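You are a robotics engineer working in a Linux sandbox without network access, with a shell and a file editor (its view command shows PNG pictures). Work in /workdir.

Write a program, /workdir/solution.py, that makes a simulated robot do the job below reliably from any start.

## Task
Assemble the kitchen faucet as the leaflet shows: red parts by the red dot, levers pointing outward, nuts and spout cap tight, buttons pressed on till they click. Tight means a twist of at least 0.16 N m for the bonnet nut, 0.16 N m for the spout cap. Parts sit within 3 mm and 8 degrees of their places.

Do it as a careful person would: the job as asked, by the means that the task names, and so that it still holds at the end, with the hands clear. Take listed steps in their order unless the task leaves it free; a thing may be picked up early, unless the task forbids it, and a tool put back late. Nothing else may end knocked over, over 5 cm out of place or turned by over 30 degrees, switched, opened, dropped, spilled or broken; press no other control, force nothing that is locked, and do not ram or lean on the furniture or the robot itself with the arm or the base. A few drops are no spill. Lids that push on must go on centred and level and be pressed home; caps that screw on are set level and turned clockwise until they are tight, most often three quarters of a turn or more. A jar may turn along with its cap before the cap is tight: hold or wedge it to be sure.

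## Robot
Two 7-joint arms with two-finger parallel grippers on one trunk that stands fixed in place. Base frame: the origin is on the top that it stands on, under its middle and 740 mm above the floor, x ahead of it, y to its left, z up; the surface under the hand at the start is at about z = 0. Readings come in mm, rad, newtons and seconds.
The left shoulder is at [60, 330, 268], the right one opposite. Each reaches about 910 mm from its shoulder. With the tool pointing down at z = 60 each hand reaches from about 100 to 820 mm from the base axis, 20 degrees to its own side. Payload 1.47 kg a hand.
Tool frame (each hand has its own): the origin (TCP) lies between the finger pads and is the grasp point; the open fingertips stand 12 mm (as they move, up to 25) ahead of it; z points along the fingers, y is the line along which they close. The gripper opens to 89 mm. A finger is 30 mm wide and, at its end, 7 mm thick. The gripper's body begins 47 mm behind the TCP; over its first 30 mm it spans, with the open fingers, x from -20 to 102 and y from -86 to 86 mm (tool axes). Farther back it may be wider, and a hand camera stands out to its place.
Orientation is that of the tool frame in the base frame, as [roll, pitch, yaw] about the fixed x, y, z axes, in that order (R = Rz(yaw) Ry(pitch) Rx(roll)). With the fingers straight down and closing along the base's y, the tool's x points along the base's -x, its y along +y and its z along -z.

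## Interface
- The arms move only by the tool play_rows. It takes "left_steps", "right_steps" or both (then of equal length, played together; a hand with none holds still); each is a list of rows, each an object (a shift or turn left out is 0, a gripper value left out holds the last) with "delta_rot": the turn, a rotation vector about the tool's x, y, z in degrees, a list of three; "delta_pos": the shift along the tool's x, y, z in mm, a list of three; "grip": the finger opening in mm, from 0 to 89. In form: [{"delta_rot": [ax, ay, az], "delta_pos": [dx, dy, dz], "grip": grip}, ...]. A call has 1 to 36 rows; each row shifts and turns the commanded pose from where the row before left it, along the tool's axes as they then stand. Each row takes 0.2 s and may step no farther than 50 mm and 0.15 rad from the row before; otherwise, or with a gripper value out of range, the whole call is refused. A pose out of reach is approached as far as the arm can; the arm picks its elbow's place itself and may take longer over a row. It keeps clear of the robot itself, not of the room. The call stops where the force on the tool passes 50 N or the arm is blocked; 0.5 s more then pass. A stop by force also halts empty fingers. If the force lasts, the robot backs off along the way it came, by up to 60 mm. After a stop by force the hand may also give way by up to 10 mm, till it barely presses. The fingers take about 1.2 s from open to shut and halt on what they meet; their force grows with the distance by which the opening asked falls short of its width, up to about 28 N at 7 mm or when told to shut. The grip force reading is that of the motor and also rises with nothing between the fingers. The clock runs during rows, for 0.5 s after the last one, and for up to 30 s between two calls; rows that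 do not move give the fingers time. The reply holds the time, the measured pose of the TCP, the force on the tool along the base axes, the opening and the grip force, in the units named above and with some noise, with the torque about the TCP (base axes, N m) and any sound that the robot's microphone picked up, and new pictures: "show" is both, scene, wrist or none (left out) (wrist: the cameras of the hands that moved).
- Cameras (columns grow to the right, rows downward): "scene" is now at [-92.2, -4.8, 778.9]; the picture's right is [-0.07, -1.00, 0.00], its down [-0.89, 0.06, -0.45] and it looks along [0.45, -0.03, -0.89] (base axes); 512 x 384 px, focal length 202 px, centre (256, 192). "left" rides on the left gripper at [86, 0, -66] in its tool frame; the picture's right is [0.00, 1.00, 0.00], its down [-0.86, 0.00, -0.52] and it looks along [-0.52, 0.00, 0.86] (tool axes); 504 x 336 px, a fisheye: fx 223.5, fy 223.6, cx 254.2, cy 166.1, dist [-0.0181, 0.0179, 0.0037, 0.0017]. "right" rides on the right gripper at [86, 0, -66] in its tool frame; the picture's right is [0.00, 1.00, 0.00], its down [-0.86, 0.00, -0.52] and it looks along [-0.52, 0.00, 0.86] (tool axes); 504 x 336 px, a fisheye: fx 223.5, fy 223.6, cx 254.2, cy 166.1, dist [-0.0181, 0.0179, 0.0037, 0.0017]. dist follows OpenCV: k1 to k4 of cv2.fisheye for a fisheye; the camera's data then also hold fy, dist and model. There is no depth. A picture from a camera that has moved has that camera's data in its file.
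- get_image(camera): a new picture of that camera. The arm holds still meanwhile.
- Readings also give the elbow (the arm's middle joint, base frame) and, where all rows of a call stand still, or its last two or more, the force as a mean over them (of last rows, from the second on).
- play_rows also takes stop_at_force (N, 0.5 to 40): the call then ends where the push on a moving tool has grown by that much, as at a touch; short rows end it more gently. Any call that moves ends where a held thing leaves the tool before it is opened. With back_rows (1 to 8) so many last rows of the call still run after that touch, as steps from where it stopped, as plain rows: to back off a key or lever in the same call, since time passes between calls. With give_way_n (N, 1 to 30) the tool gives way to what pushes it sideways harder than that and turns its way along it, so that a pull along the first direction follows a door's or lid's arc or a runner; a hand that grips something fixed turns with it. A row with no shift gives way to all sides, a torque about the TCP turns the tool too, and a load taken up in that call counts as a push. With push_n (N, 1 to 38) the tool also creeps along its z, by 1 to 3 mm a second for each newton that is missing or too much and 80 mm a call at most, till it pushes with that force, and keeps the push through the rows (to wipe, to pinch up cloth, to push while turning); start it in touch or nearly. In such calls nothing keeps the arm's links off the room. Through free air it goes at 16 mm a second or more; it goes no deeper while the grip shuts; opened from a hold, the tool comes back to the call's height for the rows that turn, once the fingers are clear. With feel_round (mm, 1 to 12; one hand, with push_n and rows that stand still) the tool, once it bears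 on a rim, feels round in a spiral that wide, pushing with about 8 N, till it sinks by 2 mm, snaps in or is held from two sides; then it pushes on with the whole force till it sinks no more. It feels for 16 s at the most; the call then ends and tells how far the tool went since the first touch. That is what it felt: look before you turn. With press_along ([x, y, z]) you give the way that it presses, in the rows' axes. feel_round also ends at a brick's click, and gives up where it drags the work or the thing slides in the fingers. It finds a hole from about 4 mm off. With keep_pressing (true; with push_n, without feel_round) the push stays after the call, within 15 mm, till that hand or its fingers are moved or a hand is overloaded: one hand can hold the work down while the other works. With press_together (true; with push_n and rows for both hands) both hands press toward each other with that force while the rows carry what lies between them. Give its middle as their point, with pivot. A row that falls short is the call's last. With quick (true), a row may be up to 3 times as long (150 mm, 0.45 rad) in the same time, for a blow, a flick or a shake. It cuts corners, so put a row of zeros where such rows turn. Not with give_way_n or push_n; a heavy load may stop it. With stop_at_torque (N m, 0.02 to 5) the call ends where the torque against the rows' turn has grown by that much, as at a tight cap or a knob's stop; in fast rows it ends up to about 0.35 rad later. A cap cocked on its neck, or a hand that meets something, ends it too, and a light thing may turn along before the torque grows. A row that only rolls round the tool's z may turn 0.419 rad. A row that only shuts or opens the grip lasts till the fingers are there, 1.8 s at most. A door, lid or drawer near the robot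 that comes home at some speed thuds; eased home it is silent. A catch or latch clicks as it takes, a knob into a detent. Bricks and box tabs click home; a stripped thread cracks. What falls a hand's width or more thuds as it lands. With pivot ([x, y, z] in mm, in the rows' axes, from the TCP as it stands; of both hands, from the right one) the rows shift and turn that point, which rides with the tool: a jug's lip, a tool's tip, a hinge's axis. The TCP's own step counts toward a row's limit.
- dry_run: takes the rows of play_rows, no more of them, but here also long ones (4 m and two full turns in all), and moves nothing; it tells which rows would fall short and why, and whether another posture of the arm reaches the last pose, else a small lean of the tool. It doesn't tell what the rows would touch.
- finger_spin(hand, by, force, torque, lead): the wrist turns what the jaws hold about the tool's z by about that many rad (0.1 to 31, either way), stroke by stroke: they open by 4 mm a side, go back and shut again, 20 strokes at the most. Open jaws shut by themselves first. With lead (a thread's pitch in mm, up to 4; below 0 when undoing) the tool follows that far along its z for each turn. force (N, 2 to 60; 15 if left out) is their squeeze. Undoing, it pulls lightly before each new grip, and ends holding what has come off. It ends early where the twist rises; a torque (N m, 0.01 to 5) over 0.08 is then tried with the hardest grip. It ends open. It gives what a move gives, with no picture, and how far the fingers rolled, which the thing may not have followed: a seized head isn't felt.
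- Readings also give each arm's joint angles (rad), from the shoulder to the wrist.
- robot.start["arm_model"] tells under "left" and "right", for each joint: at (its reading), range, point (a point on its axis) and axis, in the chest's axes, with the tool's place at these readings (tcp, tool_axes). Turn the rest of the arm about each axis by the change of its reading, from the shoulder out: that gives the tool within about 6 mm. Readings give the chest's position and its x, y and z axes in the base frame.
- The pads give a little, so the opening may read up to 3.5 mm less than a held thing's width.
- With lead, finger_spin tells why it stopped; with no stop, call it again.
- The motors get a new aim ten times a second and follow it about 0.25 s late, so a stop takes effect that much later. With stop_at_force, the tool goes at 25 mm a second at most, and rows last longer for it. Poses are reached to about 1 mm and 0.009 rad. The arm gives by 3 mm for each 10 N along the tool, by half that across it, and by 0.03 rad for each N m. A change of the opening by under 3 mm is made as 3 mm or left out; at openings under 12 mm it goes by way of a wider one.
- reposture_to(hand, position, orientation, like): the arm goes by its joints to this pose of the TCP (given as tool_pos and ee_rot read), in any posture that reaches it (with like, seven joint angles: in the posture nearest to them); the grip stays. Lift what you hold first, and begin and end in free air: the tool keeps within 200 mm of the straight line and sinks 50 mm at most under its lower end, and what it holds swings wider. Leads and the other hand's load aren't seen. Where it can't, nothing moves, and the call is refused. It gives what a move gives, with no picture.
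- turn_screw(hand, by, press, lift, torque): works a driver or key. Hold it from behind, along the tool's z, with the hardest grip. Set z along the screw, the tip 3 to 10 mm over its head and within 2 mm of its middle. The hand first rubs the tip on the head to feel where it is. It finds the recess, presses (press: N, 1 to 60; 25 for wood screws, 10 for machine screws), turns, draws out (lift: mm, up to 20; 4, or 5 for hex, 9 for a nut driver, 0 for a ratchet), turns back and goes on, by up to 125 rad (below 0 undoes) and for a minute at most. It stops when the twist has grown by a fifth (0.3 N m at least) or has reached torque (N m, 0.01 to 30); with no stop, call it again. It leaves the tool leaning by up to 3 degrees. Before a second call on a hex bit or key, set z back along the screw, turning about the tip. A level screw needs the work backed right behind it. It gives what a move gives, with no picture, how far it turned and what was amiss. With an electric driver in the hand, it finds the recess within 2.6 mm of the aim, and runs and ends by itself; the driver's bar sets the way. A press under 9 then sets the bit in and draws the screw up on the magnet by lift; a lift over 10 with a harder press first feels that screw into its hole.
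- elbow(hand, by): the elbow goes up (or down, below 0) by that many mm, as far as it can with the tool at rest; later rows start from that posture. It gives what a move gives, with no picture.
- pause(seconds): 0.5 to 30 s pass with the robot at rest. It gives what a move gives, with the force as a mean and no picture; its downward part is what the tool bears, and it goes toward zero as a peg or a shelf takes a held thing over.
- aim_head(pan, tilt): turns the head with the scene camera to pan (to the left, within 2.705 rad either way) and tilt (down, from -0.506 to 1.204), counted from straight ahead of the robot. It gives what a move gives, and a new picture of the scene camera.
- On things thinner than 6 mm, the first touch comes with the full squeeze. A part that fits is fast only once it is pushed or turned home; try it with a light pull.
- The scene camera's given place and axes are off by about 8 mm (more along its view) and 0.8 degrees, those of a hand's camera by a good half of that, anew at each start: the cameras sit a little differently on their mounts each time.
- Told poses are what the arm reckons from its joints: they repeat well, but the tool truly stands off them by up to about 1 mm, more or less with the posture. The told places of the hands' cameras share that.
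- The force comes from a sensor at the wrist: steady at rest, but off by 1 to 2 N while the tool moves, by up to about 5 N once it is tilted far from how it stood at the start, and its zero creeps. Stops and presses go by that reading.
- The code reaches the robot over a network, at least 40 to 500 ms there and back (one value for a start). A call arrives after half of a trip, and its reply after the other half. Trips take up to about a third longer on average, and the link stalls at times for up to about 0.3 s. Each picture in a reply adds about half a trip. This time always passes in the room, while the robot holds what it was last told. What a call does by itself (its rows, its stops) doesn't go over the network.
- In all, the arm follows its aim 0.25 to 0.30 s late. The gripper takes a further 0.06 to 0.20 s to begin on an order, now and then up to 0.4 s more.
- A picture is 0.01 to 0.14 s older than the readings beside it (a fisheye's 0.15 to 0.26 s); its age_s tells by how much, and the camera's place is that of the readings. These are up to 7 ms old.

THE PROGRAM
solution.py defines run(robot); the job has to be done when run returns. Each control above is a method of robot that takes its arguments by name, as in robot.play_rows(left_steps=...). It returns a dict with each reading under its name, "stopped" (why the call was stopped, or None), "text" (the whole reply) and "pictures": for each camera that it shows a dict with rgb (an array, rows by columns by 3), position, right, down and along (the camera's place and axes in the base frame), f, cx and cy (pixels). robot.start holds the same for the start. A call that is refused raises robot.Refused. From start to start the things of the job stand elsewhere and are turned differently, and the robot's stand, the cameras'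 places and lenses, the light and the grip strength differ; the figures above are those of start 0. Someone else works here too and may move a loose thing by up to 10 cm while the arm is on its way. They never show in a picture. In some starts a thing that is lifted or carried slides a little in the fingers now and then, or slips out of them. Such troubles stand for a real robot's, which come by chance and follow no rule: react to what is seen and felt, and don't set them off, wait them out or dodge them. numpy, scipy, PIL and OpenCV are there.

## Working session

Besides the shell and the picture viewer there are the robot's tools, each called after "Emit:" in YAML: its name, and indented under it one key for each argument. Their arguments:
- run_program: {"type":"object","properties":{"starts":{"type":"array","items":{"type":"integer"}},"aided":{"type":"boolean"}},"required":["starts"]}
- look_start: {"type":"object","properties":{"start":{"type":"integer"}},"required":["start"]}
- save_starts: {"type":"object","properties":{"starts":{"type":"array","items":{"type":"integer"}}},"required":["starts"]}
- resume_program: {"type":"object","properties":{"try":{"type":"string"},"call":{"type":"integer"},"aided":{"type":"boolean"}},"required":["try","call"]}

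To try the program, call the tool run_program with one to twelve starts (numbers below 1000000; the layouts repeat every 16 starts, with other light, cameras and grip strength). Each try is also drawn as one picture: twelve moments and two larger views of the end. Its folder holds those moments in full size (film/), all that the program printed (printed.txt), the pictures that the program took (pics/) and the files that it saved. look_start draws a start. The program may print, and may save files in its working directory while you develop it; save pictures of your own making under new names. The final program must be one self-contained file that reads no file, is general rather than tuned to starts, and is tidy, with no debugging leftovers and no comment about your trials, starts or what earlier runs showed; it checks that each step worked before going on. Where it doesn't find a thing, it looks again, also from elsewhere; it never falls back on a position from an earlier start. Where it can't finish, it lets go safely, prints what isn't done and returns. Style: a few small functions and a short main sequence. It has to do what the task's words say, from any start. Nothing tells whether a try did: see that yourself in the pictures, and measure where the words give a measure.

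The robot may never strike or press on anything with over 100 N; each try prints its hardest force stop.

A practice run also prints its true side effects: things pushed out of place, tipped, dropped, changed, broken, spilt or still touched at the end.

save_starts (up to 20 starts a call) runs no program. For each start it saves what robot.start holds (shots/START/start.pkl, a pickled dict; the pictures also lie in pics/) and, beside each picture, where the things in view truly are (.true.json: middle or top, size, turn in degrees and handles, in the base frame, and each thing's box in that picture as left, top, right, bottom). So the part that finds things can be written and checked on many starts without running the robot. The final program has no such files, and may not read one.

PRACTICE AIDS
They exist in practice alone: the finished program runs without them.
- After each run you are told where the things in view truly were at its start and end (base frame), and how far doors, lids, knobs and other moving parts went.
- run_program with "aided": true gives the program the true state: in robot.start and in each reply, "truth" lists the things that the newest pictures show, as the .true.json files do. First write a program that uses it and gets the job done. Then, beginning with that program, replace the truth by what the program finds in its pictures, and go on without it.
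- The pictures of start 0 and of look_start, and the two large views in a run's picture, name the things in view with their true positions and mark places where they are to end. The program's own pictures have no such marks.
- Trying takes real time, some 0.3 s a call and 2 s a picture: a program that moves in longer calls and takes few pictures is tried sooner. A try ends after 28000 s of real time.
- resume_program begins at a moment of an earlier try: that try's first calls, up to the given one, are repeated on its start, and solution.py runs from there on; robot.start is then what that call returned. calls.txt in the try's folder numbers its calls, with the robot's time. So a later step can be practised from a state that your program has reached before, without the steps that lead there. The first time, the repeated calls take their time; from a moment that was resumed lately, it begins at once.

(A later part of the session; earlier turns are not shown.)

```bash
cd /workdir; cut -c1-220 runs/031_start3011/log.txt | head -150
```

```text
resumed /workdir/runs/030_start3011/state_325.pkl 719.1 719.1
======== FIT nut after call 0
  = obstacle [0.2s] None
#2 t=729 R clear_way_for>park>retreat 36  p=[  95.9 -697.7  342.9] yaw=-85 F=[-0.2  0.1  0.2] Tz=0.0 g=70.5 
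#4 t=734 L approach>unwind>retreat 19  p=[430.1 330.  379.7] yaw=0 F=[-0.4  0.1  0.2] Tz=0.01 g=88.7 
#5 t=736 L approach>unwind>reposture reposture_to {'position': [430.0, 330.0, 380.0], 'orientation': [3.141592653589793, 2.220446049250313e-16, -2.220446049250313e-16], 'like': [0, -0.4, 0, 2, 0, 1.5, 0]} p=[430.3 329.9 
  = unwind [0.1s] True left
   #6 dry l take>approach>reaches: "left hand would fall short: row 13 (row 13: the arm would meet the robot's body; short by 23.0 mm and 0.0 rad; no clear posture reaches the last pose from here; it does with the tool t
  = unwind [0.0s] False left
   #7 dry l take>approach>reaches: "left hand would fall short: row 24 (row 24: the arm would meet the robot's body; short by 23.0 mm and 0.0 rad; no clear posture reaches the last pose from here; it does with the tool t
  = unwind [0.0s] False left
   #8 dry l take>approach>reaches: "left hand would fall short: row 13 (row 13: the arm would meet the robot's body; short by 33.0 mm and 0.0 rad; no clear posture reaches the last pose from here)"
  = unwind [0.0s] False left
   #9 dry l take>approach>reaches: "left hand would fall short: row 28 (row 28: the arm would meet the robot's body; short by 21.0 mm and 0.0 rad; no clear posture reaches the last pose from here; it does with the tool t
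  = unwind [0.0s] False left
   #10 dry l take>approach>reaches: "left hand would fall short: row 26 (row 26: the arm would meet the robot's body; short by 19.0 mm and 0.0 rad; no clear posture reaches the last pose from here; it does with the tool 
#12 t=742 L clear_way_for>park>retreat 19  p=[ 91.9 698.3 339.1] yaw=85 F=[-0.3 -0.1  0.1] Tz=0.02 g=88.7 
#14 t=746 R approach>unwind>retreat 19  p=[ 432.  -331.7  379.6] yaw=-0 F=[-0.2  0.1 -0.2] Tz=-0.01 g=70.5 
#15 t=748 R approach>unwind>reposture reposture_to {'position': [430.0, -330.0, 380.0], 'orientation': [3.141592653589793, 2.220446049250313e-16, -2.220446049250313e-16], 'like': [0, -0.4, 0, 2, 0, 1.5, 0]} p=[ 429.9 -32
  = unwind [0.1s] True right
   #16 dry r take>approach>reaches: "right hand would fall short: row 35 (row 35: the arm would meet the robot's body; short by 23.0 mm and 0.0 rad; no clear posture reaches the last pose from here)"
  = unwind [0.0s] False right
   #17 dry r take>approach>reaches: "right hand would fall short: row 32 (row 32: the arm would meet the robot's body; short by 21.0 mm and 0.0 rad; no clear posture reaches the last pose from here)"
  = unwind [0.0s] False right
   #18 dry r take>approach>reaches: "right hand would fall short: row 27 (row 27: the arm would meet the robot's body; short by 35.0 mm and 0.0 rad; no clear posture reaches the last pose from here)"
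  = unwind [0.0s] False right
   #19 dry r take>approach>reaches: "right hand would fall short: row 28 (row 28: the arm would meet the robot's body; short by 21.0 mm and 0.0 rad; no clear posture reaches the last pose from here)"
  = unwind [0.0s] False right
   #20 dry r take>approach>reaches: "right hand would fall short: row 19 (row 19: the arm would meet the robot's body; short by 30.0 mm and 0.0 rad; no clear posture reaches the last pose from here)"
#22 t=754 R clear_way_for>park>retreat 19  p=[  93.4 -699.2  341.4] yaw=-85 F=[-0.1 -0.2 -0.4] Tz=-0.01 g=70.5 
#24 t=758 L approach>unwind>retreat 19  p=[432.1 330.4 382.1] yaw=0 F=[ 0.2 -0.3 -0.2] Tz=0.02 g=88.7 
#25 t=759 L approach>unwind>reposture reposture_to {'position': [430.0, 330.0, 380.0], 'orientation': [3.141592653589793, 2.220446049250313e-16, -2.220446049250313e-16], 'like': [0, -0.4, 0, 2, 0, 1.5, 0]} p=[429.9 329.5
  = unwind [0.1s] True left
#28 t=765 L take>approach>travel 15  p=[193.9 391.1  76.3] yaw=50 F=[-0.2 -0.2  0.5] Tz=-0.01 g=33.1 
  = approach [1.3s] left square False handle 2 open 33.120000000000005 polar [ 16.8 116.5  37.1 -22.6  34.  213.3] part in tool [-0.   7.6 23.4] lean 90
#29 t=766 L take>sight>look 1 {'show': 'wrist'} p=[194.  391.   76.4] yaw=50 F=[-0.3 -0.1  0.5] Tz=0.0 g=33.1 
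  = sight [2.1s] nut at [160.5 351.3  17.8] yaw -131 lean 89 truth [161.0, 351.0, 17.0] yaw -41.0 tilt 90 err [-0.5  0.3  0.8] merit 0.49
  = unwind [0.0s] False left
   #30 dry l take>approach>reaches: "left hand would fall short: row 21 (row 21: the arm would meet the robot's body; short by 11.0 mm and 0.0 rad; no clear posture reaches the last pose from here; it does with the tool 
  = unwind [0.0s] False left
   #31 dry l take>approach>reaches: "left hand would fall short: row 20 (row 20: the arm would meet the robot's body; short by 10.0 mm and 0.0 rad; no clear posture reaches the last pose from here; it does with the tool 
  = unwind [0.0s] False left
   #32 dry l take>approach>reaches: "left hand would fall short: row 23 (row 23: the arm would meet the robot's body; short by 5.0 mm and 0.0 rad; no clear posture reaches the last pose from here; it does with the tool t
  = unwind [0.0s] False left
   #33 dry l take>approach>reaches: "left hand would fall short: row 25, 26 (row 25: the arm would meet the robot's body; short by 70.0 mm and 0.0 rad; no clear posture reaches the last pose from here)"
#35 t=774 L clear_way_for>park>retreat 18  p=[ 90.2 698.  339.5] yaw=85 F=[-0.2  0.  -0.2] Tz=0.02 g=33.1 
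#37 t=779 R approach>unwind>retreat 19  p=[ 430.7 -330.4  377.6] yaw=0 F=[-0.3 -0.1  0.3] Tz=-0.01 g=70.5 
#38 t=780 R approach>unwind>reposture reposture_to {'position': [430.0, -330.0, 380.0], 'orientation': [3.141592653589793, 2.220446049250313e-16, -2.220446049250313e-16], 'like': [0, -0.4, 0, 2, 0, 1.5, 0]} p=[ 429.6 -33
  = unwind [0.1s] True right
   #39 dry r take>approach>reaches: "right hand would fall short: row 35 (row 35: the arm would meet the robot's body; short by 15.0 mm and 0.0 rad; no clear posture reaches the last pose from here)"
  = unwind [0.0s] False right
   #40 dry r take>approach>reaches: "right hand would fall short: row 27 (row 27: the arm would meet the robot's body; short by 23.0 mm and 0.0 rad; no clear posture reaches the last pose from here)"
  = unwind [0.0s] False right
   #41 dry r take>approach>reaches: 'right hand would fall short: row 18, 19 (row 18: the arm would meet the other arm; short by 34.0 mm and 0.087 rad; no clear posture reaches the last pose from here)'
#43 t=785 R clear_way_for>park>retreat 19  p=[  94.  -699.1  337.4] yaw=-85 F=[-0.1  0.1 -0.3] Tz=0.0 g=70.5 
  = unwind [0.0s] False left
#46 t=790 L take>approach>travel 18  p=[195.6 387.4  78.3] yaw=50 F=[-0.6 -0.5  0.3] Tz=0.01 g=33.1 
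  = approach [0.8s] left square False handle 2 open 33.120000000000005 polar [ 16.5 115.5  36.6 -20.5  33.3 213.1] part in tool [-0.   7.6 24.3] lean 90
#47 t=791 L take>sight>look 1 {'show': 'wrist'} p=[195.5 387.4  78.4] yaw=50 F=[-0.6 -0.5  0.3] Tz=0.01 g=33.1 
  = sight [2.0s] nut at [160.8 351.5  17.3] yaw 49 lean 90 truth [161.0, 351.0, 17.0] yaw -41.0 tilt 90 err [-0.2  0.5  0.3] merit 0.67
  = unwind [0.0s] False left
#50 t=800 L take>approach>travel 23  p=[212.  307.8  54.3] yaw=139 F=[-0.4 -1.1  0.5] Tz=-0.14 g=55.1 
  = approach [0.2s] left square False handle 1 open 55 polar [  3.9 116.8  29.1  42.5  42.9 315.1] part in tool [ 3.8 -0.  30.5] lean 30
#51 t=800 L take>sight>look 1 {'show': 'wrist'} p=[211.9 307.8  54.4] yaw=139 F=[-0.3 -1.1  0.5] Tz=-0.13 g=55.1 
  = sight [1.9s] nut at [161.  351.4  17.4] yaw 49 lean 90 truth [161.0, 351.0, 17.0] yaw -41.0 tilt 90 err [0.  0.4 0.4] merit 0.76
#52 t=803 L fit>take>move 1  p=[203.4 314.4  49.5] yaw=137 F=[-0.4 -0.9  0.4] Tz=-0.14 g=55.1 
#53 t=806 L fit>take>move 9 {'stop_at_force': 8} p=[186.1 329.6  35.8] yaw=137 F=[-0.4 -0.9  0.2] Tz=-0.12 g=55.1 left hand out of reach, approached as far as the arm can: row 7 (row 7: the arm would meet the robot's bod
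#54 t=807 L fit>take>move 3 {'stop_at_force': 8} p=[186.1 329.7  35.8] yaw=137 F=[-0.3 -1.   0.2] Tz=-0.12 g=55.1 left hand out of reach, approached as far as the arm can: row 1 (row 1: the arm would meet the robot's bod
#55 t=808 L fit>take>move 3 {'stop_at_force': 8} p=[186.1 329.7  35.8] yaw=137 F=[-0.4 -1.   0.2] Tz=-0.12 g=55.1 left hand out of reach, approached as far as the arm can: row 1 (row 1: the arm would meet the robot's bod
!! the fingers did not get round the nut
#56 t=809 L persist>let_go>move 4  p=[216.3 304.   58.5] yaw=137 F=[-0.1 -1.3  0.6] Tz=-0.15 g=55.1 
======== FIT nut after call 56
#58 t=815 L clear_way_for>park>retreat 23  p=[ 90.8 698.2 340. ] yaw=85 F=[-0.2 -0.4  0.3] Tz=0.01 g=55.1 
#60 t=824 R look_around>overlook>travel 36  p=[260.2 114.7 209.8] yaw=66 F=[0.1 0.4 0.4] Tz=-0.01 g=88.7 
#61 t=826 R look_around>overlook>travel 6  p=[129.9 165.9 196.6] yaw=82 F=[-0.3 -0.3  0.2] Tz=-0.01 g=88.7 
#62 t=827 R look_around>overlook>look 1 {'show': 'wrist'} p=[130.  165.8 196.5] yaw=82 F=[-0.3 -0.3  0.4] Tz=-0.01 g=88.7 
#64 t=836 R clear_way_for>park>retreat 36  p=[ 209.1 -684.6  322.1] yaw=-67 F=[-0.1  0.  -0.2] Tz=0.0 g=88.7 
#65 t=838 R clear_way_for>park>retreat 6  p=[  94.1 -698.   336.9] yaw=-85 F=[0.1 0.  0.2] Tz=-0.01 g=88.7 
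#67 t=846 L look_around>peek>travel 32  p=[294.3 380.1 129. ] yaw=-98 F=[-0.5 -0.2 -0.3] Tz=0.02 g=88.7 
#68 t=847 L look_around>peek>look 1 {'show': 'wrist'} p=[294.4 380.1 129.1] yaw=-98 F=[-0.5 -0.3 -0.3] Tz=0.02 g=88.7 
#70 t=853 L look_around>peek>travel 21  p=[296.5 379.1 130.8] yaw=12 F=[-0.2 -0.1  0.2] Tz=0.02 g=88.7 
#71 t=854 L look_around>peek>look 1 {'show': 'wrist'} p=[296.5 379.1 130.8] yaw=12 F=[-0.2  0.   0.2] Tz=0.02 g=88.7 
#73 t=859 L look_around>peek>travel 22  p=[294.2 379.2 130.1] yaw=122 F=[-0.4 -0.2  0.1] Tz=0.01 g=88.7 
#74 t=860 L look_around>peek>look 1 {'show': 'wrist'} p=[294.2 379.2 130.3] yaw=122 F=[-0.4 -0.1  0.1] Tz=0.02 g=88.7 
  = search [23.1s] nut [  1.  191.4] [321.  511.4] views 4
      52 [0.71, 0.98] nut at [160.6 351.9  16.7] yaw -132 lean 89 truth [161.0, 351.0, 17.0] yaw -41.0 tilt 90 err [-0.4  0.9 -0.3]
      52 [0.71, 0.98] nut at [160.6 351.7  16.8] yaw -132 lean 90 truth [161.0, 351.0, 17.0] yaw -41.0 tilt 90 err [-0.4  0.7 -0.2]
      33 [0.55, 0.97] nut at [159.9 350.1  18. ] yaw 51 lean 90 truth [161.0, 351.0, 17.0] yaw -41.0 tilt 90 err [-1.1 -0.9  1. ]
      32 [0.54, 0.96] nut at [158.9 348.8  18.3] yaw -128 lean 90 truth [161.0, 351.0, 17.0] yaw -41.0 tilt 90 err [-2.1 -2.2  1.3]
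  = obstacle [0.2s] None
  = unwind [0.0s] False left
   #75 dry l take>approach>reaches: "left hand would fall short: row 28 (row 28: the arm would meet the robot's body; short by 34.0 mm and 0.0 rad; no clear posture reaches the last pose from here)"
  = unwind [0.0s] False left
   #76 dry l take>approach>reaches: "left hand would fall short: row 30 (row 30: the arm would meet the robot's body; short by 30.0 mm and 0.0 rad; no clear posture reaches the last pose from here)"
  = unwind [0.0s] False left
   #77 dry l take>approach>reaches: "left hand would fall short: row 9 (row 9: the arm would meet the robot's body; short by 35.0 mm and 0.0 rad; no clear posture reaches the last pose from here)"
  = unwind [0.0s] False left
   #78 dry l take>approach>reaches: "left hand would fall short: row 11 (row 11: the arm would meet the robot's body; short by 30.0 mm and 0.0 rad; no clear posture reaches the last pose from here)"
#80 t=890 L clear_way_for>park>retreat 18  p=[ 92.8 697.9 340.4] yaw=85 F=[-0.3 -0.5  0.2] Tz=0.02 g=88.7 
#82 t=895 R approach>unwind>retreat 19  p=[ 430.  -329.9  380.8] yaw=0 F=[-0.5  0.4  0.2] Tz=-0.01 g=88.7 
#83 t=896 R approach>unwind>reposture reposture_to {'position': [430.0, -330.0, 380.0], 'orientation': [3.141592653589793, 2.220446049250313e-16, -2.220446049250313e-16], 'like': [0, -0.4, 0, 2, 0, 1.5, 0]} p=[ 430.1 -32
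  = unwind [0.1s] True right
   #84 dry r take>approach>reaches: "right hand would fall short: row 34 (row 34: the arm would meet the robot's body; short by 17.0 mm and 0.0 rad; no clear posture reaches the last pose from here)"
  = unwind [0.0s] False right
   #85 dry r take>approach>reaches: "right hand would fall short: row 27 (row 27: the arm would meet the robot's body; short by 26.0 mm and 0.0 rad; no clear posture reaches the last pose from here)"
#87 t=902 R clear_way_for>park>retreat 19  p=[  90.3 -698.3  339.2] yaw=-85 F=[-0.2  0.3 -0.1] Tz=-0.02 g=88.7 
#89 t=907 L approach>unwind>retreat 19  p=[429.3 328.7 381.3] yaw=-0 F=[ 0.4 -0.1 -0.1] Tz=0.0 g=88.7 
#90 t=909 L approach>unwind>reposture reposture_to {'position': [430.0, 330.0, 380.0], 'orientation': [3.141592653589793, 2.220446049250313e-16, -2.220446049250313e-16], 'like': [0, -0.4, 0, 2, 0, 1.5, 0]} p=[430.3 329.3
  = unwind [0.1s] True left
   #91 dry l take>approach>reaches: "left hand would fall short: row 28 (row 28: the arm would meet the robot's body; short by 16.0 mm and 0.0 rad; no clear posture reaches the last pose from here; it does with the tool 
  = unwind [0.0s] False left
#94 t=914 L take>approach>travel 15  p=[193.8 389.2  76.8] yaw=48 F=[-0.3 -0.5  0.3] Tz=-0.02 g=32.8 
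  = approach [0.9s] left square False handle 2 open 33.120000000000005 polar [ 16.6 115.6  34.5 -21.1  34.8 211.7] part in tool [-0.   7.6 23.2] lean 90
#95 t=915 L take>sight>look 1 {'show': 'wrist'} p=[193.9 389.1  76.9] yaw=48 F=[-0.4 -0.6  0.4] Tz=-0.02 g=32.8 
  = sight [2.0s] nut at [160.5 351.1  17.1] yaw 49 lean 90 truth [161.0, 351.0, 17.0] yaw -41.0 tilt 90 err [-0.5  0.1  0.1] merit 0.72
#97 t=922 L clear_way_for>park>retreat 18  p=[ 92.3 697.2 340.7] yaw=85 F=[-0.1 -0.2  0.1] Tz=0.02 g=32.8 
#99 t=927 R approach>unwind>retreat 19  p=[ 430.9 -328.8  377.2] yaw=0 F=[-0.2 -0.4  0.3] Tz=-0.02 g=88.7 
#100 t=928 R approach>unwind>reposture reposture_to {'position': [430.0, -330.0, 380.0], 'orientation': [3.141592653589793, 2.220446049250313e-16, -2.220446049250313e-16], 'like': [0, -0.4, 0, 2, 0, 1.5, 0]} p=[ 429.4 -3
  = unwind [0.1s] True right
   #101 dry r take>approach>reaches: "right hand would fall short: row 19 (row 19: the arm would meet the robot's body; short by 33.0 mm and 0.0 rad; no clear posture reaches the last pose from here)"
#103 t=933 R clear_way_for>park>retreat 19  p=[  93.3 -698.6  340.6] yaw=-85 F=[-0.1  0.   0. ] Tz=-0.01 g=88.7 
  = unwind [0.0s] False left
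#106 t=940 L take>approach>travel 22  p=[204.9 312.9  75.5] yaw=-41 F=[-0.2 -0.9  0.2] Tz=-0.06 g=54.8 
  = approach [0.6s] left square False handle 1 open 55 polar [  3.5 116.6  32.7  28.7  28.5 135.1] part in tool [-11.8  -0.   30.5] lean 50
#107 t=941 L take>sight>look 1 {'show': 'wrist'} p=[205.  312.9  75.6] yaw=-41 F=[-0.2 -0.8  0.3] Tz=-0.05 g=54.8 
  = sight [1.8s] nut at [160.4 352.   17.2] yaw 48 lean 90 truth [161.0, 351.0, 17.0] yaw -41.0 tilt 90 err [-0.6  1.   0.2] merit 0.74
#108 t=944 L fit>take>move 1  p=[197.6 318.6  66.6] yaw=-42 F=[-0.2 -0.7  0. ] Tz=-0.06 g=54.8 
#109 t=946 L fit>take>move 9 {'stop_at_force': 8} p=[185.8 329.4  47.3] yaw=-42 F=[ 0.2 -1.3  0.1] Tz=-0.07 g=54.8 left hand out of reach, approached as far as the arm can: row 6 (row 6: the arm would meet the robot's bo
#110 t=946 L fit>take>move 4 {'stop_at_force': 8} p=[185.5 329.5  46.8] yaw=-42 F=[-0.3 -1.1  0.1] Tz=-0.08 g=54.8 left hand out of reach, approached as far as the arm can: row 1 (row 1: the arm would meet the robot's bo
#111 t=948 L fit>take>move 4 {'stop_at_force': 8} p=[185.5 329.5  46.8] yaw=-42 F=[-0.2 -1.1  0.1] Tz=-0.08 g=54.8 left hand out of reach, approached as far as the arm can: row 1 (row 1: the arm would meet the robot's bo
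!! the fingers did not get round the nut
#112 t=949 L persist>let_go>move 3  p=[206.7 309.9  81.7] yaw=-42 F=[-0.3 -0.5 -0.1] Tz=-0.05 g=54.8 
======== FIT nut after call 112
#114 t=954 L clear_way_for>park>retreat 22  p=[ 92.4 697.3 341.8] yaw=85 F=[-0.2 -0.2 -0.1] Tz=0.01 g=54.8 
   #115 dry r plan>route>reaches: 'right hand would fall short: row 20, 21 (row 20: the arm would meet the other arm; short by 23.0 mm and 0.052 rad; no clear posture reaches the last pose from here; it does with the too
   #116 dry r plan>route>reaches: 'right hand would fall short: row 20, 21 (row 20: the arm would meet the other arm; short by 23.0 mm and 0.052 rad; no clear posture reaches the last pose from here; it does with the too
   #117 dry r plan>route>reaches: 'right hand would fall short: row 20, 21 (row 20: the arm would meet the other arm; short by 20.0 mm and 0.035 rad; no clear posture reaches the last pose from here; it does with the too
   #118 dry r plan>route>reaches: 'right hand would fall short: row 21, 22 (row 21: the arm would meet the other arm; short by 51.0 mm and 0.0 rad; no clear posture reaches the last pose from here; it does with the tool 
#120 t=961 R travel>unwind>retreat 19  p=[ 430.6 -329.9  380.4] yaw=0 F=[-0.3  0.2  0.3] Tz=-0.01 g=88.7 
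#121 t=962 R travel>unwind>reposture reposture_to {'position': [430.0, -330.0, 380.0], 'orientation': [3.141592653589793, 2.220446049250313e-16, -2.220446049250313e-16], 'like': [0, -0.4, 0, 2, 0, 1.5, 0]} p=[ 430.6 -330
  = unwind [0.1s] True right
   #122 dry r plan>route>reaches: 'right hand would fall short: row 21, 22 (row 21: the arm would meet the other arm; short by 11.0 mm and 0.017 rad; no clear posture reaches the last pose from here; it does with the too
   #123 dry r plan>route>reaches: 'right hand would fall short: row 21, 22 (row 21: the arm would meet the other arm; short by 11.0 mm and 0.017 rad; no clear posture reaches the last pose from here; it does with the too
   #124 dry r plan>route>reaches: 'right hand would fall short: row 21, 22, 23 (row 21: the arm would meet the other arm; short by 7.0 mm and 0.017 rad; no clear posture reaches the last pose from here; it does with the 
   #125 dry r plan>route>reaches: 'right hand would fall short: row 23, 24, 25 (row 23: the arm would meet the other arm; short by 14.0 mm and 0.0 rad; no clear posture reaches the last pose from here; it does with the t
#127 t=968 R clear_way_for>park>retreat 19  p=[  91.7 -698.4  338.5] yaw=-85 F=[-0.2  0.   0.1] Tz=-0.01 g=88.7 
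#129 t=973 L look_around>overlook>travel 18  p=[258.3 373.9 196.6] yaw=13 F=[-0.5 -0.1 -0.5] Tz=0.02 g=88.7 
#130 t=974 L look_around>overlook>look 1 {'show': 'wrist'} p=[258.3 373.9 196.7] yaw=13 F=[-0.5 -0.1 -0.5] Tz=0.02 g=88.7 
#132 t=980 L look_around>peek>travel 25  p=[294.5 380.7 130.2] yaw=-98 F=[-0.3 -0.3  0. ] Tz=0.02 g=88.7 
#133 t=981 L look_around>peek>look 1 {'show': 'wrist'} p=[294.4 380.6 130.2] yaw=-98 F=[-0.3 -0.2 -0.1] Tz=0.02 g=88.7 
```

```bash
cd /workdir/dev; cat p1_geo.py p2_view.py
```

```text
"""Assembles the kitchen faucet: finds the parts with the hand cameras and fits them in the leaflet's order."""
from collections import namedtuple
from copy import copy
from functools import lru_cache
from heapq import heappop, heappush
from itertools import islice, product

import cv2
import numpy as np
from scipy.ndimage import maximum_filter1d
from scipy.optimize import least_squares
from scipy.spatial import cKDTree
from scipy.spatial.transform import Rotation

# ---------------------------------------------------------------- poses (4 x 4, mm and degrees)


def shift(x=0.0, y=0.0, z=0.0):
    T = np.eye(4)
    T[:3, 3] = x, y, z
    return T


def twist(v):
    """Poses from [shift, rotation vector] in the last axis of v."""
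    v = np.asarray(v, float)
    T = np.zeros(v.shape[:-1] + (4, 4))
    T[..., :3, :3] = Rotation.from_rotvec(v[..., 3:], degrees=True).as_matrix()
    T[..., :3, 3], T[..., 3, 3] = v[..., :3], 1
    return T


def turn(x=0.0, y=0.0, z=0.0):
    return twist([0, 0, 0, x, y, z])


def untwist(T):
    return np.r_[T[:3, 3], Rotation.from_matrix(T[:3, :3]).as_rotvec(degrees=True)]


def apply(T, points):
    return points @ np.swapaxes(T[..., :3, :3], -1, -2) + T[..., None, :3, 3]


def place_of(T, point):
    return T[:3, :3] @ point + T[:3, 3]


def unit(v):
    return v / (np.linalg.norm(v, axis=-1, keepdims=True) + 1e-9)


def heading(v):
    return np.degrees(np.arctan2(v[1], v[0]))


def lean_of(axis):
    """The angle between an axis and the vertical."""
    return np.degrees(np.arccos(np.clip(axis[2], -1, 1)))


inv, norm = np.linalg.inv, np.linalg.norm
RANDOM = np.random.default_rng(0)
CROWDED = 1.3

# ---------------------------------------------------------------- shapes


def polygon(count):
    a = (np.arange(count) + 0.5) * 2 * np.pi / count
    return np.c_[np.cos(a), np.sin(a)]


ROUND, SQUARE, HEXAGON = polygon(24), polygon(4) * 2 ** 0.5, polygon(6) / 0.75 ** 0.5


def loft(colour, profile, section=ROUND, slot=0.0, at=np.eye(4)):
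    """A surface through rings of (radius, height) with that cross section, drawn apart along y by slot."""
    rings = [np.c_[r * section + [0, slot] * np.sign(section), np.full(len(section), z)] for r, z in profile]
    return colour, apply(at, np.array(rings))


def rod(colour, radius, z0, z1, **form):
    return loft(colour, [(0, z0), (radius, z0), (radius, z1), (0, z1)], **form)


def box(colour, x0, x1, y0, y1, z0, z1, at=np.eye(4)):
    middle = at @ shift((x0 + x1) / 2, (y0 + y1) / 2)
    return rod(colour, (x1 - x0) / 2, z0, z1, section=SQUARE * [1, (y1 - y0) / (x1 - x0)], at=middle)


def edge_samples(rings, spacing):
    """Points along a loft's edges, each with its direction and the normals of both faces."""
    ahead = np.roll(rings, -1, 1)
    normal = unit(np.cross(ahead[:-1] - rings[1:], ahead[1:] - rings[:-1]))
    padded = np.concatenate([normal[:1], normal, normal[-1:]])
    hoops = np.stack([rings, ahead, padded[:-1], padded[1:]], 2)
    ribs = np.stack([rings[:-1], rings[1:], normal, np.roll(normal, 1, 1)], 2)
    for a, b, left, right in np.concatenate([hoops, ribs]).reshape(-1, 4, 3):
        count = int(np.ceil(norm(b - a) / spacing - 0.05)) if left @ right < 0.9999 else 0
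        for f in (np.arange(count) + 0.5) / max(count, 1):
            yield a + f * (b - a), unit(b - a), left, right


class Shape:
    """A thing's surface: as coloured triangles, as the edges that a camera may see, and as points to keep off."""

    def __init__(self, *lofts, spacing=2.0):
        faces, colours = [], []
        for colour, rings in lofts:
            ahead = np.roll(rings, -1, 1)
            for corners in (rings[:-1], ahead[:-1], ahead[1:]), (rings[:-1], ahead[1:], rings[1:]):
                faces += list(np.stack(corners, 2).reshape(-1, 3, 3))
            colours += [colour] * (len(faces) - len(colours))
        faces = np.array(faces)
        area = norm(np.cross(faces[:, 1] - faces[:, 0], faces[:, 2] - faces[:, 0]), axis=1) / 2
        self.faces, self.colours, self.area = faces[area > 0.01], np.array(colours)[area > 0.01], area[area > 0.01]
        self.edges = np.array([e for _, rings in lofts for e in edge_samples(rings, spacing)])
        picked = np.searchsorted(np.cumsum(area), np.arange(1, area.sum(), 4 * spacing ** 2))
        inside = np.einsum('ij,ijk->ik', RANDOM.dirichlet([1, 1, 1], len(picked)), faces[picked])
        self.points = np.concatenate([self.edges[:, 0], inside])
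        self.middle = (self.points.min(0) + self.points.max(0)) / 2

    def joined(self, other, T):
        """This shape with the other one added at T."""
        whole, edges = copy(self), other.edges @ T[:3, :3].T
        edges[:, 0] += T[:3, 3]
        for name, more in dict(faces=apply(T, other.faces), points=apply(T, other.points), edges=edges,
                               colours=other.colours, area=other.area).items():
            setattr(whole, name, np.concatenate([getattr(self, name), more]))
        return whole

    def outline(self, eye, others=()):
        """The silhouette and crease points seen from eye, with their directions; thinned where they crowd together."""
        point, _, left, right = self.edges.transpose(1, 0, 2)
        a, b = ((eye - point) * left).sum(1) > 0, ((eye - point) * right).sum(1) > 0
        edges = self.edges[(a != b) | (a & ((left * right).sum(1) < 0.6))]
        lifted = edges[:, 0] + 0.15 * unit(edges[:, 2] + edges[:, 3])
        edges = edges[~hidden(eye, lifted, np.concatenate([self.faces, *others]))]
        keep = np.ones(len(edges), bool)
        for i, j in sorted(cKDTree(unit(edges[:, 0] - eye) * norm(self.middle - eye)).query_pairs(CROWDED)):
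            keep[j] &= not keep[i]
        return edges[keep, :2]


def hidden(eye, points, faces):
    """Which points lie behind one of the triangles."""
    a, b, c = (faces - eye).transpose(1, 0, 2)
    sides = np.array([np.cross(b, c), np.cross(c, a), np.cross(a, b)])
    volume, rays = (a * sides[0]).sum(1), np.float32(points - eye)
    sides = np.float32(sides[:, volume < -1e-6] / volume[volume < -1e-6, None]).transpose(0, 2, 1)
    shares = (some @ sides for some in np.array_split(rays, len(rays) // 100 + 1))
    return np.concatenate([((u >= 0) & (v >= 0) & (w >= 0) & (u + v + w > 1.001)).any(1) for u, v, w in shares])


# ---------------------------------------------------------------- pictures

MOUNT = shift(86.4, 0, -66.4) @ turn(y=-31.13) @ turn(z=90)


def fingertip(gap):
    """How far the fingertips stand ahead of the tool's origin."""
    return np.sqrt(55 ** 2 - ((gap - 18) / 2) ** 2) - 29.7


def finger_faces(gap):
    """Triangles that enclose what the hand camera sees of its own gripper, in the tool frame."""
    y, tip = gap / 2, fingertip(gap)
    side = [box('', -16, 16, y - 0.7, y + 9, tip - 45, tip + 1), box('', -17, 17, y, y + 30, tip - 70, tip - 36)]
    side = Shape(*side, spacing=100).faces
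    return np.concatenate([side, apply(turn(z=180), side)])


def slope_of(rgb):
    """The change of each colour along the columns and rows, as a share of the brightness around."""
    level = 32 * (cv2.GaussianBlur(rgb.mean(2), (0, 0), 4)[..., None] + 40)
    return np.dstack([cv2.Scharr(rgb, -1, 1, 0), cv2.Scharr(rgb, -1, 0, 1)]) / level


def grain_of(slope):
    """The edges' normals as vectors at twice their angle: near 1 long on an edge, near 0 elsewhere."""
    gx, gy = slope[..., :3], slope[..., 3:]
    grain = np.dstack([(gx * gx - gy * gy).mean(2), 2 * (gx * gy).mean(2)])
    return grain / (norm(grain, axis=2, keepdims=True) + 0.025 ** 2)


class View:
    """A picture from a hand camera; mount is that camera's own correction, shared by its views."""

    def __init__(self, picture, mount, gap):
        self.picture, self.mount, self.told = picture, mount, np.eye(4)
        self.told[:3] = np.transpose([picture[k] for k in ('right', 'down', 'along', 'position')])
        self.tool = self.told @ inv(MOUNT)
        self.fingers = apply(self.tool, finger_faces(gap))
        self.grey = np.median(picture['rgb'][20:230, 100:400], (0, 1)) + 5

    @property
    def rgb(self):
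        return cv2.GaussianBlur(np.float32(self.picture['rgb']), (0, 0), 0.7)

    @property
    @lru_cache(6)
    def slope(self):
        return slope_of(self.rgb)

    @property
    @lru_cache(10)
    def grain(self):
        return grain_of(self.slope)

    @property
    def camera(self):
        return self.told @ self.mount

    def pixels(self, points):
        """Where points given in the camera's frame show in the picture."""
        p = self.picture
        r = norm(points[..., :2], axis=-1) + 1e-9
        a = np.arctan2(r, points[..., 2])
        a = a * np.polyval([*p['dist'][::-1], 1], a * a)
        return points[..., :2] * (a / r)[..., None] * [p['f'], p['fy']] + [p['cx'], p['cy']]

    def project(self, T, points):
        return self.pixels(apply(inv(self.camera) @ T, points))

    def covers(self, uv):
        u, v = uv[..., 0] - self.picture['cx'], uv[..., 1] - self.picture['cy']
        return (np.hypot(u, v) < 243) & (v > -162) & (v < 128)

    def mask(self, others=()):
        """The pixels that the fingers or the other triangles take up."""
        mask = np.zeros(self.picture['rgb'].shape[:2], np.uint8)
        faces = apply(inv(self.camera), np.concatenate([self.fingers, *others]))
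        faces = faces[(faces[..., 2] > 0).any(1)]
        rims = faces[:, :, None] + (np.roll(faces, -1, 1) - faces)[:, :, None] * np.arange(6)[:, None] / 6
        for rim in np.int32(np.round(self.pixels(rims.reshape(-1, 18, 3)))):
            cv2.fillPoly(mask, [rim], 255)
        return cv2.dilate(mask, np.ones((5, 5)))

    def showing(self, rgb):
        view = copy(self)
        view.picture = {**self.picture, 'rgb': np.uint8(rgb)}
        return view

    def without(self, things):
        """This view with the things, each given by its triangles, painted out."""
        mask = cv2.dilate(self.mask(things) & ~self.mask(), np.ones((3, 3)))
        return self.showing(cv2.inpaint(np.ascontiguousarray(self.picture['rgb']), mask, 3, cv2.INPAINT_TELEA))

    def news(self, earlier):
        """This view with only what has changed, if one of the earlier views is from the same place."""
        for view in earlier:
            if all(abs(untwist(inv(view.told) @ self.told)) < (4, 4, 4, 1, 1, 1)):
                now, then, near = self.rgb / self.grey, view.rgb / view.grey, np.ones((5, 5))
                changed = np.maximum(now - cv2.dilate(then, near), cv2.erode(then, near) - now).max(2) > 0.25
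                share = cv2.GaussianBlur(cv2.dilate(np.float32(changed), np.ones((15, 15))), (0, 0), 3)[..., None]
                return self.showing(share * self.picture['rgb'] + (1 - share) * (self.grey - 5))
        return self

    def outline(self, shape, T, others=()):
        """The edge points of shape at T that this picture should show, with their directions."""
        back = inv(T)
        edges = shape.outline((back @ self.camera)[:3, 3], [apply(back, f) for f in (self.fingers, *others)])
        return edges[self.covers(self.project(T, edges[:, 0]))]

    def trace(self, T, edges):
        """The pixels of edge points, and the unit normals of the edges there."""
        uv = self.project(T, edges[:, 0])
        along = unit(self.project(T, edges[:, 0] + edges[:, 1]) - uv)
        return uv, along[..., ::-1] * [1, -1]


def sample(image, uv):
    if not uv.size:
        return np.zeros(uv.shape[:-1] + image.shape[2:])
    flat = np.float32(uv).reshape(-1, uv.shape[-2] if uv.ndim > 2 else 1, 2)
    return cv2.remap(image, flat, None, cv2.INTER_LINEAR).reshape(uv.shape[:-1] + image.shape[2:])


def agreement(view, T, edges):
    """For each edge point and pose: 1 where the picture has an edge running the same way, -1 across."""
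    uv, n = view.trace(T, edges)
    grain = sample(view.grain, uv)
    return grain[..., 0] * (n[..., 0] ** 2 - n[..., 1] ** 2) + grain[..., 1] * 2 * n[..., 0] * n[..., 1]


def nearest_edges(view, T, edges, reach):
    """For each edge point: the pixel of the picture's edge close by, its normal, and a weight."""
    uv, n = view.trace(T, edges)
    steps = np.arange(-reach - 1, reach + 1.1, 0.5)
    slope = sample(view.slope, uv[:, None] + steps[:, None] * n[:, None])
    across = norm(slope[..., :3] * n[:, None, :1] + slope[..., 3:] * n[:, None, 1:], axis=-1)
    purity = (across / (norm(slope, axis=-1) + 1e-9))[:, 1:-1] ** 4
    before, here, after = across[:, :-2], across[:, 1:-1], across[:, 2:]
    merit = (here >= before) * (here > after) * purity * here / (here + 0.06)
    best = np.arange(len(uv)), (merit * np.exp(-(steps[1:-1] / reach) ** 2)).argmax(1)
    peak = steps[1:-1][best[1]] + np.clip((after - before) / (4 * abs(2 * here - before - after) + 1e-9), -0.25, 0.25)[best]
    return uv + peak[:, None] * n, n, merit[best]


def adjust(shape, views, pose_in, count, reaches=(4, 3, 2, 1.5), others=()):
    """Finds the count numbers x (each about 1 in size) with which shape at pose_in(x, view) fits the pictures."""
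    x = np.zeros(count)
    for reach in reaches:
        edges = [view.outline(shape, pose_in(x, view), others) for view in views]
        found = [nearest_edges(view, pose_in(x, view), e, reach) for view, e in zip(views, edges)]

        def misfit(x):
            miss = [(((view.project(pose_in(x, view), e[:, 0]) - uv) * n).sum(1), weight)
                    for view, e, (uv, n, weight) in zip(views, edges, found)]
            return np.concatenate([x] + [m * np.sqrt(w / (1 + abs(m) * 4 / reach) ** 1.5) for m, w in miss])

        x = least_squares(misfit, x, xtol=1e-3, ftol=1e-4, max_nfev=12).x
    return x


def refine(shape, T, views, spread, frame=None, **options):
    """The pose near T that fits best; spread says how far it may shift along and turn about the frame's axes."""
    frame = shift(*place_of(T, shape.middle)) if frame is None else frame
    free = np.diag(spread)[np.flatnonzero(spread)]

    def pose_in(x, view=None):
        return frame @ twist(x @ free) @ inv(frame) @ T

    return pose_in(adjust(shape, views, pose_in, len(free), **options))


def seek(shape, T, views, spread, frame=None, others=()):
    """Like refine, but first tries many poses up to twice the spread away."""
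    frame = shift(*place_of(T, shape.middle)) if frame is None else frame
    steps = RANDOM.uniform(-2, 2, (3000, 6)) * (np.array(spread) > 0)
    poses = frame @ twist(steps * spread) @ inv(frame) @ T
    marks = np.concatenate([agreement(view, poses, view.outline(shape, T, others)) for view in views], 1)
    best = poses[np.argmax(marks.sum(1) / (marks.shape[1] + 1) - 0.005 * (steps ** 2).sum(1))]
    return refine(shape, best, views, np.minimum(spread, 2), frame, others=others, reaches=(3, 2, 1.5))
```

```bash
cd /workdir/dev; cat p3_things.py p4_find.py
```

```text
# ---------------------------------------------------------------- the things of the job

SOCKET_Y, DOT = 102.0, (-16, 61.2, 62.3)
KEY = np.array([(1, 0.87), (0.63, 1.24)] * 4)[[0, 1, 1, 0] * 2] * np.sign(polygon(8))


def patch(colour, radius, z, **form):
    """A flat mark, or the mouth of a hole, on a level face."""
    return loft(colour, [(radius, z), (radius, z + 0.02), (0, z + 0.02)], **form)


def pillar(colour, radius, z0, z1, **form):
    """A rod that grows out of another face."""
    return loft(colour, [(radius + 0.3, z0), (radius, z0), (radius, z1), (0, z1)], **form)


def sleeve(colour, inner, outer, z0, z1):
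    return loft(colour, [(inner, z0 + 1), (inner, z0), (outer, z0), (outer, z1), (inner, z1), (inner, z0 + 1)])


def cartridge(colour):
    return Shape(loft(colour, [(0, 0), (6.2, 0), (7.5, 2.5), (7.5, 21)], section=KEY),
                 rod('brass', 12.1, 21, 23.7), pillar(colour, 6.9, 23.7, 36),
                 rod('brass', 3.9, 36, 51, section=SQUARE), rod('brass', 2.6, 51, 60))


def button(colour):
    return Shape(loft(colour, [(0, 0), (10.5, 0), (10.5, 11.1), (6, 12.5), (0, 13)]), patch('', 3.8, 0, at=turn(x=180)))


def valve_seat(side):
    at = shift(0, side * SOCKET_Y)
    return (pillar('brass', 13.4, 62.3, 83.6, at=at), patch('', 7.85, 83.6, section=KEY, at=at),
            patch('', 4.6, 0, at=shift(*np.multiply(DOT, [1, side, 1]))))


FAUCET = Shape(box('', -55, 55, -160, 160, 30, 46.4), *(box('', -55, 55, y, y + 24, 0, 30) for y in (-160, 136)),
               loft('', [(28, 47.5), (27.7, 47.5), (27.7, 61.3), (26.7, 62.3), (0, 62.3)], slot=102.4),
               loft('brass', [(13.65, 62.3), (13.35, 62.3), (13.35, 125.8), (7.7, 125.8), (7.7, 70), (0, 70)]),
               *valve_seat(1), *valve_seat(-1), spacing=3)
RACK = Shape(box('brass', -22, 22, -85, 85, 0, 15.8), patch('', 6.4, 15.8),
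             *(patch('', 10.5, 15.8, at=shift(0, y)) for y in (-58, 58)), spacing=4)
STAND = Shape(box('brass', -35, 35, -35, 35, 0, 10.5), box('brass', -35, 15, -165, -35, 0, 10.5),
              pillar('brass', 11.3, 10.5, 47.3), box('brass', -35, -9, -161, -136, 10.5, 60), spacing=4)
LEAFLET = Shape(box('white', 0, 0.5, -210, 210, 0, 297, at=shift(z=3.5) @ turn(y=30)), spacing=6)
TRUNK = Shape(rod('', 50, 0, 12), rod('', 38, 12, 80), box('', -100, 72, -27, 27, 80, 108),
              box('', -32, 14, -17, 17, 0, 450, at=shift(z=108) @ turn(y=-4)),
              *(loft('', [(66, 0), (66, 12), (46, 12), (46, 190), (62, 230), (62, 330), (0, 330)], at=shift(60, y))
                for y in (-330, 330)), spacing=7)


def resting(shape, R, floor=0.0):
    """The pose in which shape, turned by R, lies on the floor around the origin."""
    points = apply(R, shape.points)
    return shift(*-(points.min(0) + points.max(0))[:2] / 2, floor - points[:, 2].min()) @ R


class Handle:
    """A stretch of a part for the fingers: that wide, and between the heights in band along the z of at.

    They close along its y, turned by one of the yaws.
    """

    def __init__(self, width, band, yaws=range(0, 360, 15), at=np.eye(4)):
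        self.width, self.band, self.yaws, self.at = width, band, yaws, at


class Kind:
    """A kind of part.

    handles: it is fitted by the first one; the others, and its ends, serve to pick it up when it has fallen over.
    heights: of its foot on the faucet: seated, where the fit gets close, and clear of all that it slides over.
    least: the merit and the tint from which on it counts as seen.
    period: it looks the same after that turn about its axis (0: it is round).
    pitches: how far it may be nose down when upright; on a bare table it rests at the last one.
    reversible: it fits either way up.
    holder: how far it has to rise straight up to come free of what it may stand in.
    """

    def __init__(self, name, shape, handles, heights, least, period=0, pitches=(0,), reversible=False, holder=5):
        self.name, self.shape, self.least, self.period, self.holder = name, shape, least, period, holder
        self.height = shape.points[norm(shape.points[:, :2], axis=1) < 22, 2].max()
        self.handles = handles + [Handle(self.height, (-6, 6), (0, 180), shift(z=self.height / 2) @ turn(x=90))]
        self.width, self.rest = handles[0].width, resting(shape, turn(y=pitches[-1]))
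        self.seated, self.gate, self.clear = heights
        self.upright = [turn(y=pitch) for pitch in pitches]
        rolls = (45, 76, 90, 104, 180, -45, -76, -90, -104)[:9 if period == 360 else 4 if reversible else 5]
        self.fallen = [turn(x=roll) @ turn(y=pitches[-1] * (roll == 180)) for roll in rolls]

    def rests(self, tilts, floors):
        """For each tilt and floor: the part lying there, turned in all ways that look different."""
        step = np.clip(250 / norm(self.shape.points - self.shape.middle, axis=1).max(), 4, 12)
        return [[turn(z=yaw) @ resting(self.shape, R, floor)
                 for yaw in np.arange(0, (self.period or 1) if abs(R[2, 2]) > 0.999 else 360, step)]
                for R in tilts for floor in floors]


CARTRIDGES = {colour: Kind(colour + ' cartridge', cartridge(colour),
                           [Handle(7.8, (37.5, 51), range(0, 360, 90)), Handle(24.2, (20.5, 24.5))],
                           (62.8, 83.6, 102), (0.27, 0.12), period=180, holder=20) for colour in ('red', 'blue')}
BUTTONS = {colour: Kind(colour + ' button', button(colour), [Handle(21, (2, 11.3))], (119.5, 123, 141), (0.6, 0.6))
           for colour in ('red', 'blue')}
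NUT = Kind('nut', Shape(rod('brass', 17.05, 0, 15.1, section=HEXAGON), patch('', 8.1, 15.1), patch('', 13.5, 0, at=turn(x=180))),
           [Handle(34.1, (2.5, 15.1), range(30, 360, 60)), Handle(37, (0, 15.1), range(0, 360, 60))],
           (79.5, 88, 136), (0.52, 0.55), period=60)
BELL = Kind('bell', Shape(loft('steel', [(23, 30), (24.5, 0), (25.7, 0), (24.6, 20), (23.7, 33), (18, 38), (15, 39.9),
                                         (7.5, 39.9), (7.5, 36), (0, 36)])),
            [Handle(49.4, (15, 33)), Handle(50.5, (0, 18))], (62.3, 88, 136), (0.48, 0.75))
DIVERTER = Kind('diverter', Shape(loft('white', [(0, 0), (4.6, 0), (6.05, 2.5), (6.05, 18), (9.5, 18), (9.5, 27), (0, 27)])),
                [Handle(19, (19.3, 27))], (108.3, 125.8, 143), (0.55, 0.5))
RING = Kind('ring', Shape(sleeve('white', 14.85, 21.7, 0, 9.1)), [Handle(43.4, (2, 9.1))],
            (62.3, 125.8, 150), (0.68, 0.55), reversible=True)
TUBE = shift(z=8.5) @ turn(y=64.8)
SPOUT = Kind('spout', Shape(sleeve('steel', 13.85, 20.2, 0, 41.2), loft('steel', [(8.9, 19), (8.9, 155)], at=TUBE),
                            rod('steel', 11.85, 51.3, 84.2, at=shift(150)), rod('', 8.9, 48.9, 51.3, at=shift(150)), spacing=3),
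             [Handle(40.4, (33.3, 41.2), (90, 270)), *(Handle(17.8, (s - 14, s + 14), at=TUBE) for s in (70, 95))],
             (71.5, 125.8, 150), (0.5, 0.5), period=360, pitches=(0, 8, 15, 24, 20), holder=20)
CAP = Kind('cap', Shape(loft('steel', [(15.6, 12), (15.6, 0), (20, 0), (20, 25.7), (19.1, 29.4), (12, 31), (0, 32)])),
           [Handle(40, (8, 29))], (116, 125.8, 150), (0.55, 0.75))
LEVER = Kind('lever', Shape(rod('steel', 12.9, 0, 15.3), box('steel', 11, 64.6, -6, 6, 0.2, 9.9),
                            patch('', 4, 15.3, section=SQUARE), patch('', 5.1, 0, section=SQUARE, at=turn(x=180))),
             [Handle(26, (2, 15.3)), Handle(10, (18, 46), (90, 270), shift(z=5) @ turn(y=90)),
              Handle(12, (1, 9.9), (0, 180), shift(30)),
              *(Handle(77.5, (1, 9.9), (90, 270), turn(z=yaw) @ shift(25.85)) for yaw in (0, -6, 6))],
             (102.2, 123, 141), (0.5, 0.7), period=360)

# The leaflet's steps: a kind of part, and its place (1: by the red dot, -1: by the blue dot, 0: the middle post).
STEPS = [(CARTRIDGES['red'], 1), (CARTRIDGES['blue'], -1), (NUT, 1), (NUT, -1), (BELL, 1), (BELL, -1), (DIVERTER, 0),
         (RING, 0), (SPOUT, 0), (CAP, 0), (LEVER, 1), (LEVER, -1), (BUTTONS['red'], 1), (BUTTONS['blue'], -1)]


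# ---------------------------------------------------------------- finding things


class Overhead:
    """The edges of many pictures, laid onto level planes over a patch of the table."""
    CELL, RISE, LEVELS, RAYS = 2.0, 4.0, 40, 200

    def __init__(self, views, low, high, blind=()):
        self.low, size = np.array(low), np.int32((np.subtract(high, low)) / self.CELL)
        total = np.zeros((self.LEVELS, size[1], size[0], 3), np.float32)
        rays = np.dstack([*np.meshgrid(*[np.arange(-300, 301) / self.RAYS] * 2), -np.ones((601, 601))])
        for view in views:
            eye = view.camera[:3, 3]
            uv = view.project(shift(*eye), rays)
            weight = view.covers(uv) * (sample(view.mask(blind), uv) == 0) / norm(rays, axis=2) ** 3
            layer = np.float32(np.dstack([grain_of(slope_of(sample(view.rgb, uv))), np.ones((601, 601))]) * weight[..., None])
            for level, plane in enumerate(total):
                zoom = self.RAYS / max(eye[2] - level * self.RISE, 30)
                warp = np.c_[np.eye(2) * zoom * self.CELL, (self.low - eye[:2]) * zoom + 300]
                plane += cv2.warpAffine(layer, warp, size, flags=cv2.INTER_LINEAR | cv2.WARP_INVERSE_MAP)
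        self.grain = np.array([np.int8(125 * np.array([a, b]) / (weight + 0.15)) for a, b, weight in map(cv2.split, total)])

    def match(self, edges, rest):
        """How well the edges of a thing, turned as in rest, fit at each cell."""
        point, along = apply(rest, edges[:, 0]), edges[:, 1] @ rest[:3, :3].T
        score = np.zeros(self.grain.shape[2:], np.float32)
        rows, columns = score.shape
        cells = np.int32(np.round(point / [self.CELL, self.CELL, self.RISE]))
        for (i, j, level), angle in zip(cells, 2 * np.arctan2(along[:, 1], along[:, 0])):
            a, b = self.grain[max(level, 0), :, max(j, 0):rows + j, max(i, 0):columns + i]
            part = cv2.addWeighted(a, np.cos(angle), b, np.sin(angle), 0, dtype=cv2.CV_32F)
            score[max(-j, 0):rows - j, max(-i, 0):columns - i] -= part
        return score / (125 * len(edges) + 1)

    def peaks(self, shape, rests, count=40):
        """The best places for shape as (score, pose); the rests are one pose, turned about the vertical."""
        edges = shape.outline(inv(rests[0])[:3] @ [20, 30, 3000, 1])
        level, height = abs(edges[:, 1] @ rests[0][2, :3]) < 0.9, apply(rests[0], edges[:, 0])[:, 2]
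        edges = edges[level & (height < self.RISE * (self.LEVELS - 1))]
        best, which = np.zeros(self.grain.shape[2:], np.float32), np.zeros(self.grain.shape[2:], int)
        for index, rest in enumerate(rests):
            score = self.match(edges[::len(edges) // 120 + 1], rest)
            which[score > best] = index
            best = np.maximum(best, score)
        cells = np.argwhere((best == cv2.dilate(best, np.ones((13, 13)))) & (best > 0.05))
        cells = sorted(map(tuple, cells), key=lambda cell: -best[cell])[:count]
        return [(best[c], shift(*self.low + np.multiply(c[::-1], self.CELL)) @ rests[which[c]]) for c in cells]


def nearest_views(views, point, count):
    """The closest views in which the fingers leave the point free."""
    free = [v for v in views if v.covers(v.project(shift(*point), np.zeros((1, 3))))[0]
            and not hidden(v.camera[:3, 3], point[None], v.fingers)[0]]
    return sorted(free, key=lambda v: norm(v.camera[:3, 3] - point))[:count]


def marks(shape, T, views, others=()):
    """How well each point on the outline of shape at T shows in the views: 1 at best, about 0 by chance."""
    return np.concatenate([[]] + [agreement(v, T, v.outline(shape, T, others)).ravel() for v in views])


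def merit(shape, T, views, others=()):
    points = marks(shape, T, views, others)
    return points.sum() / (len(points) + 10)


def crispness(shape, T, view, others=()):
    """How exactly the outline of shape, at its best near T, meets the picture's edges; it tells near likenesses apart."""
    T = refine(shape, T, [view], [1, 1, 0, 0, 0, 1], others=others, reaches=(2, 1.5))
    edges = view.outline(shape, T, others)
    uv, _, weight = nearest_edges(view, T, edges, 2)
    return weight @ np.exp(-2 * ((uv - view.project(T, edges[:, 0])) ** 2).sum(1)) / (len(edges) + 10)


def hues(rgb):
    """Which of the colours, given relative to the table's grey, count as each named colour."""
    warm, yellow = -np.diff(np.log(rgb + 0.15)).T
    plain = (abs(warm) < 0.22) & (abs(yellow) < 0.28)
    return {'red': warm > 0.42, 'blue': yellow < -0.15, 'steel': plain, 'white': plain & (rgb.min(1) > 1.25),
            'brass': (yellow > 0.22) & (warm < 0.7) | (rgb.min(1) > 2.2)}


def tint(shape, T, views, others=()):
    """The share of the shape's faces that show in their own colour, for the colour that shows least."""
    middle = shape.faces.mean(1)
    normal = unit(np.cross(shape.faces[:, 1] - shape.faces[:, 0], shape.faces[:, 2] - shape.faces[:, 0]))
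    seen, right = np.zeros((2, len(middle)))
    for view in views:
        eye = (inv(T) @ view.camera)[:3, 3]
        uv, size = view.project(T, middle), shape.area * (normal * unit(eye - middle)).sum(1)
        cover = np.concatenate([shape.faces] + [apply(inv(T), f) for f in (view.fingers, *others)])
        size *= (size > 0) * view.covers(uv) * ~hidden(eye, middle + 0.2 * normal, cover)
        seen += size
        for colour, shows in hues(sample(view.rgb, uv) / view.grey).items():
            right += size * shows * (shape.colours == colour)
    return min(right[shape.colours == c].sum() / (seen[shape.colours == c].sum() + 1)
               for c in set(shape.colours) - {''})


def calibrate(views, faucet):
    """Corrects the views' camera mounts by the faucet's looks; returns the faucet's pose."""
    views = [view for view in views if len(view.outline(FAUCET, faucet)) > 150]
    mounts = list({id(view.mount): view.mount for view in views}.values())

    def correction(x, mount):
        index = 3 + 6 * [m is mount for m in mounts].index(True)
        return twist(x[index:index + 6] * [3, 3, 3, 0.5, 0.5, 0.5])

    def placed(x):
        return faucet @ shift(*3 * x[:2]) @ turn(z=x[2])

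    def pose_in(x, view):
        return view.camera @ inv(view.camera @ correction(x, view.mount)) @ placed(x)

    x = adjust(FAUCET, views, pose_in, 3 + 6 * len(mounts), reaches=(5, 4, 3, 2, 1.5))
    for mount in mounts:
        mount[:] = mount @ correction(x, mount)
    return placed(x)
```

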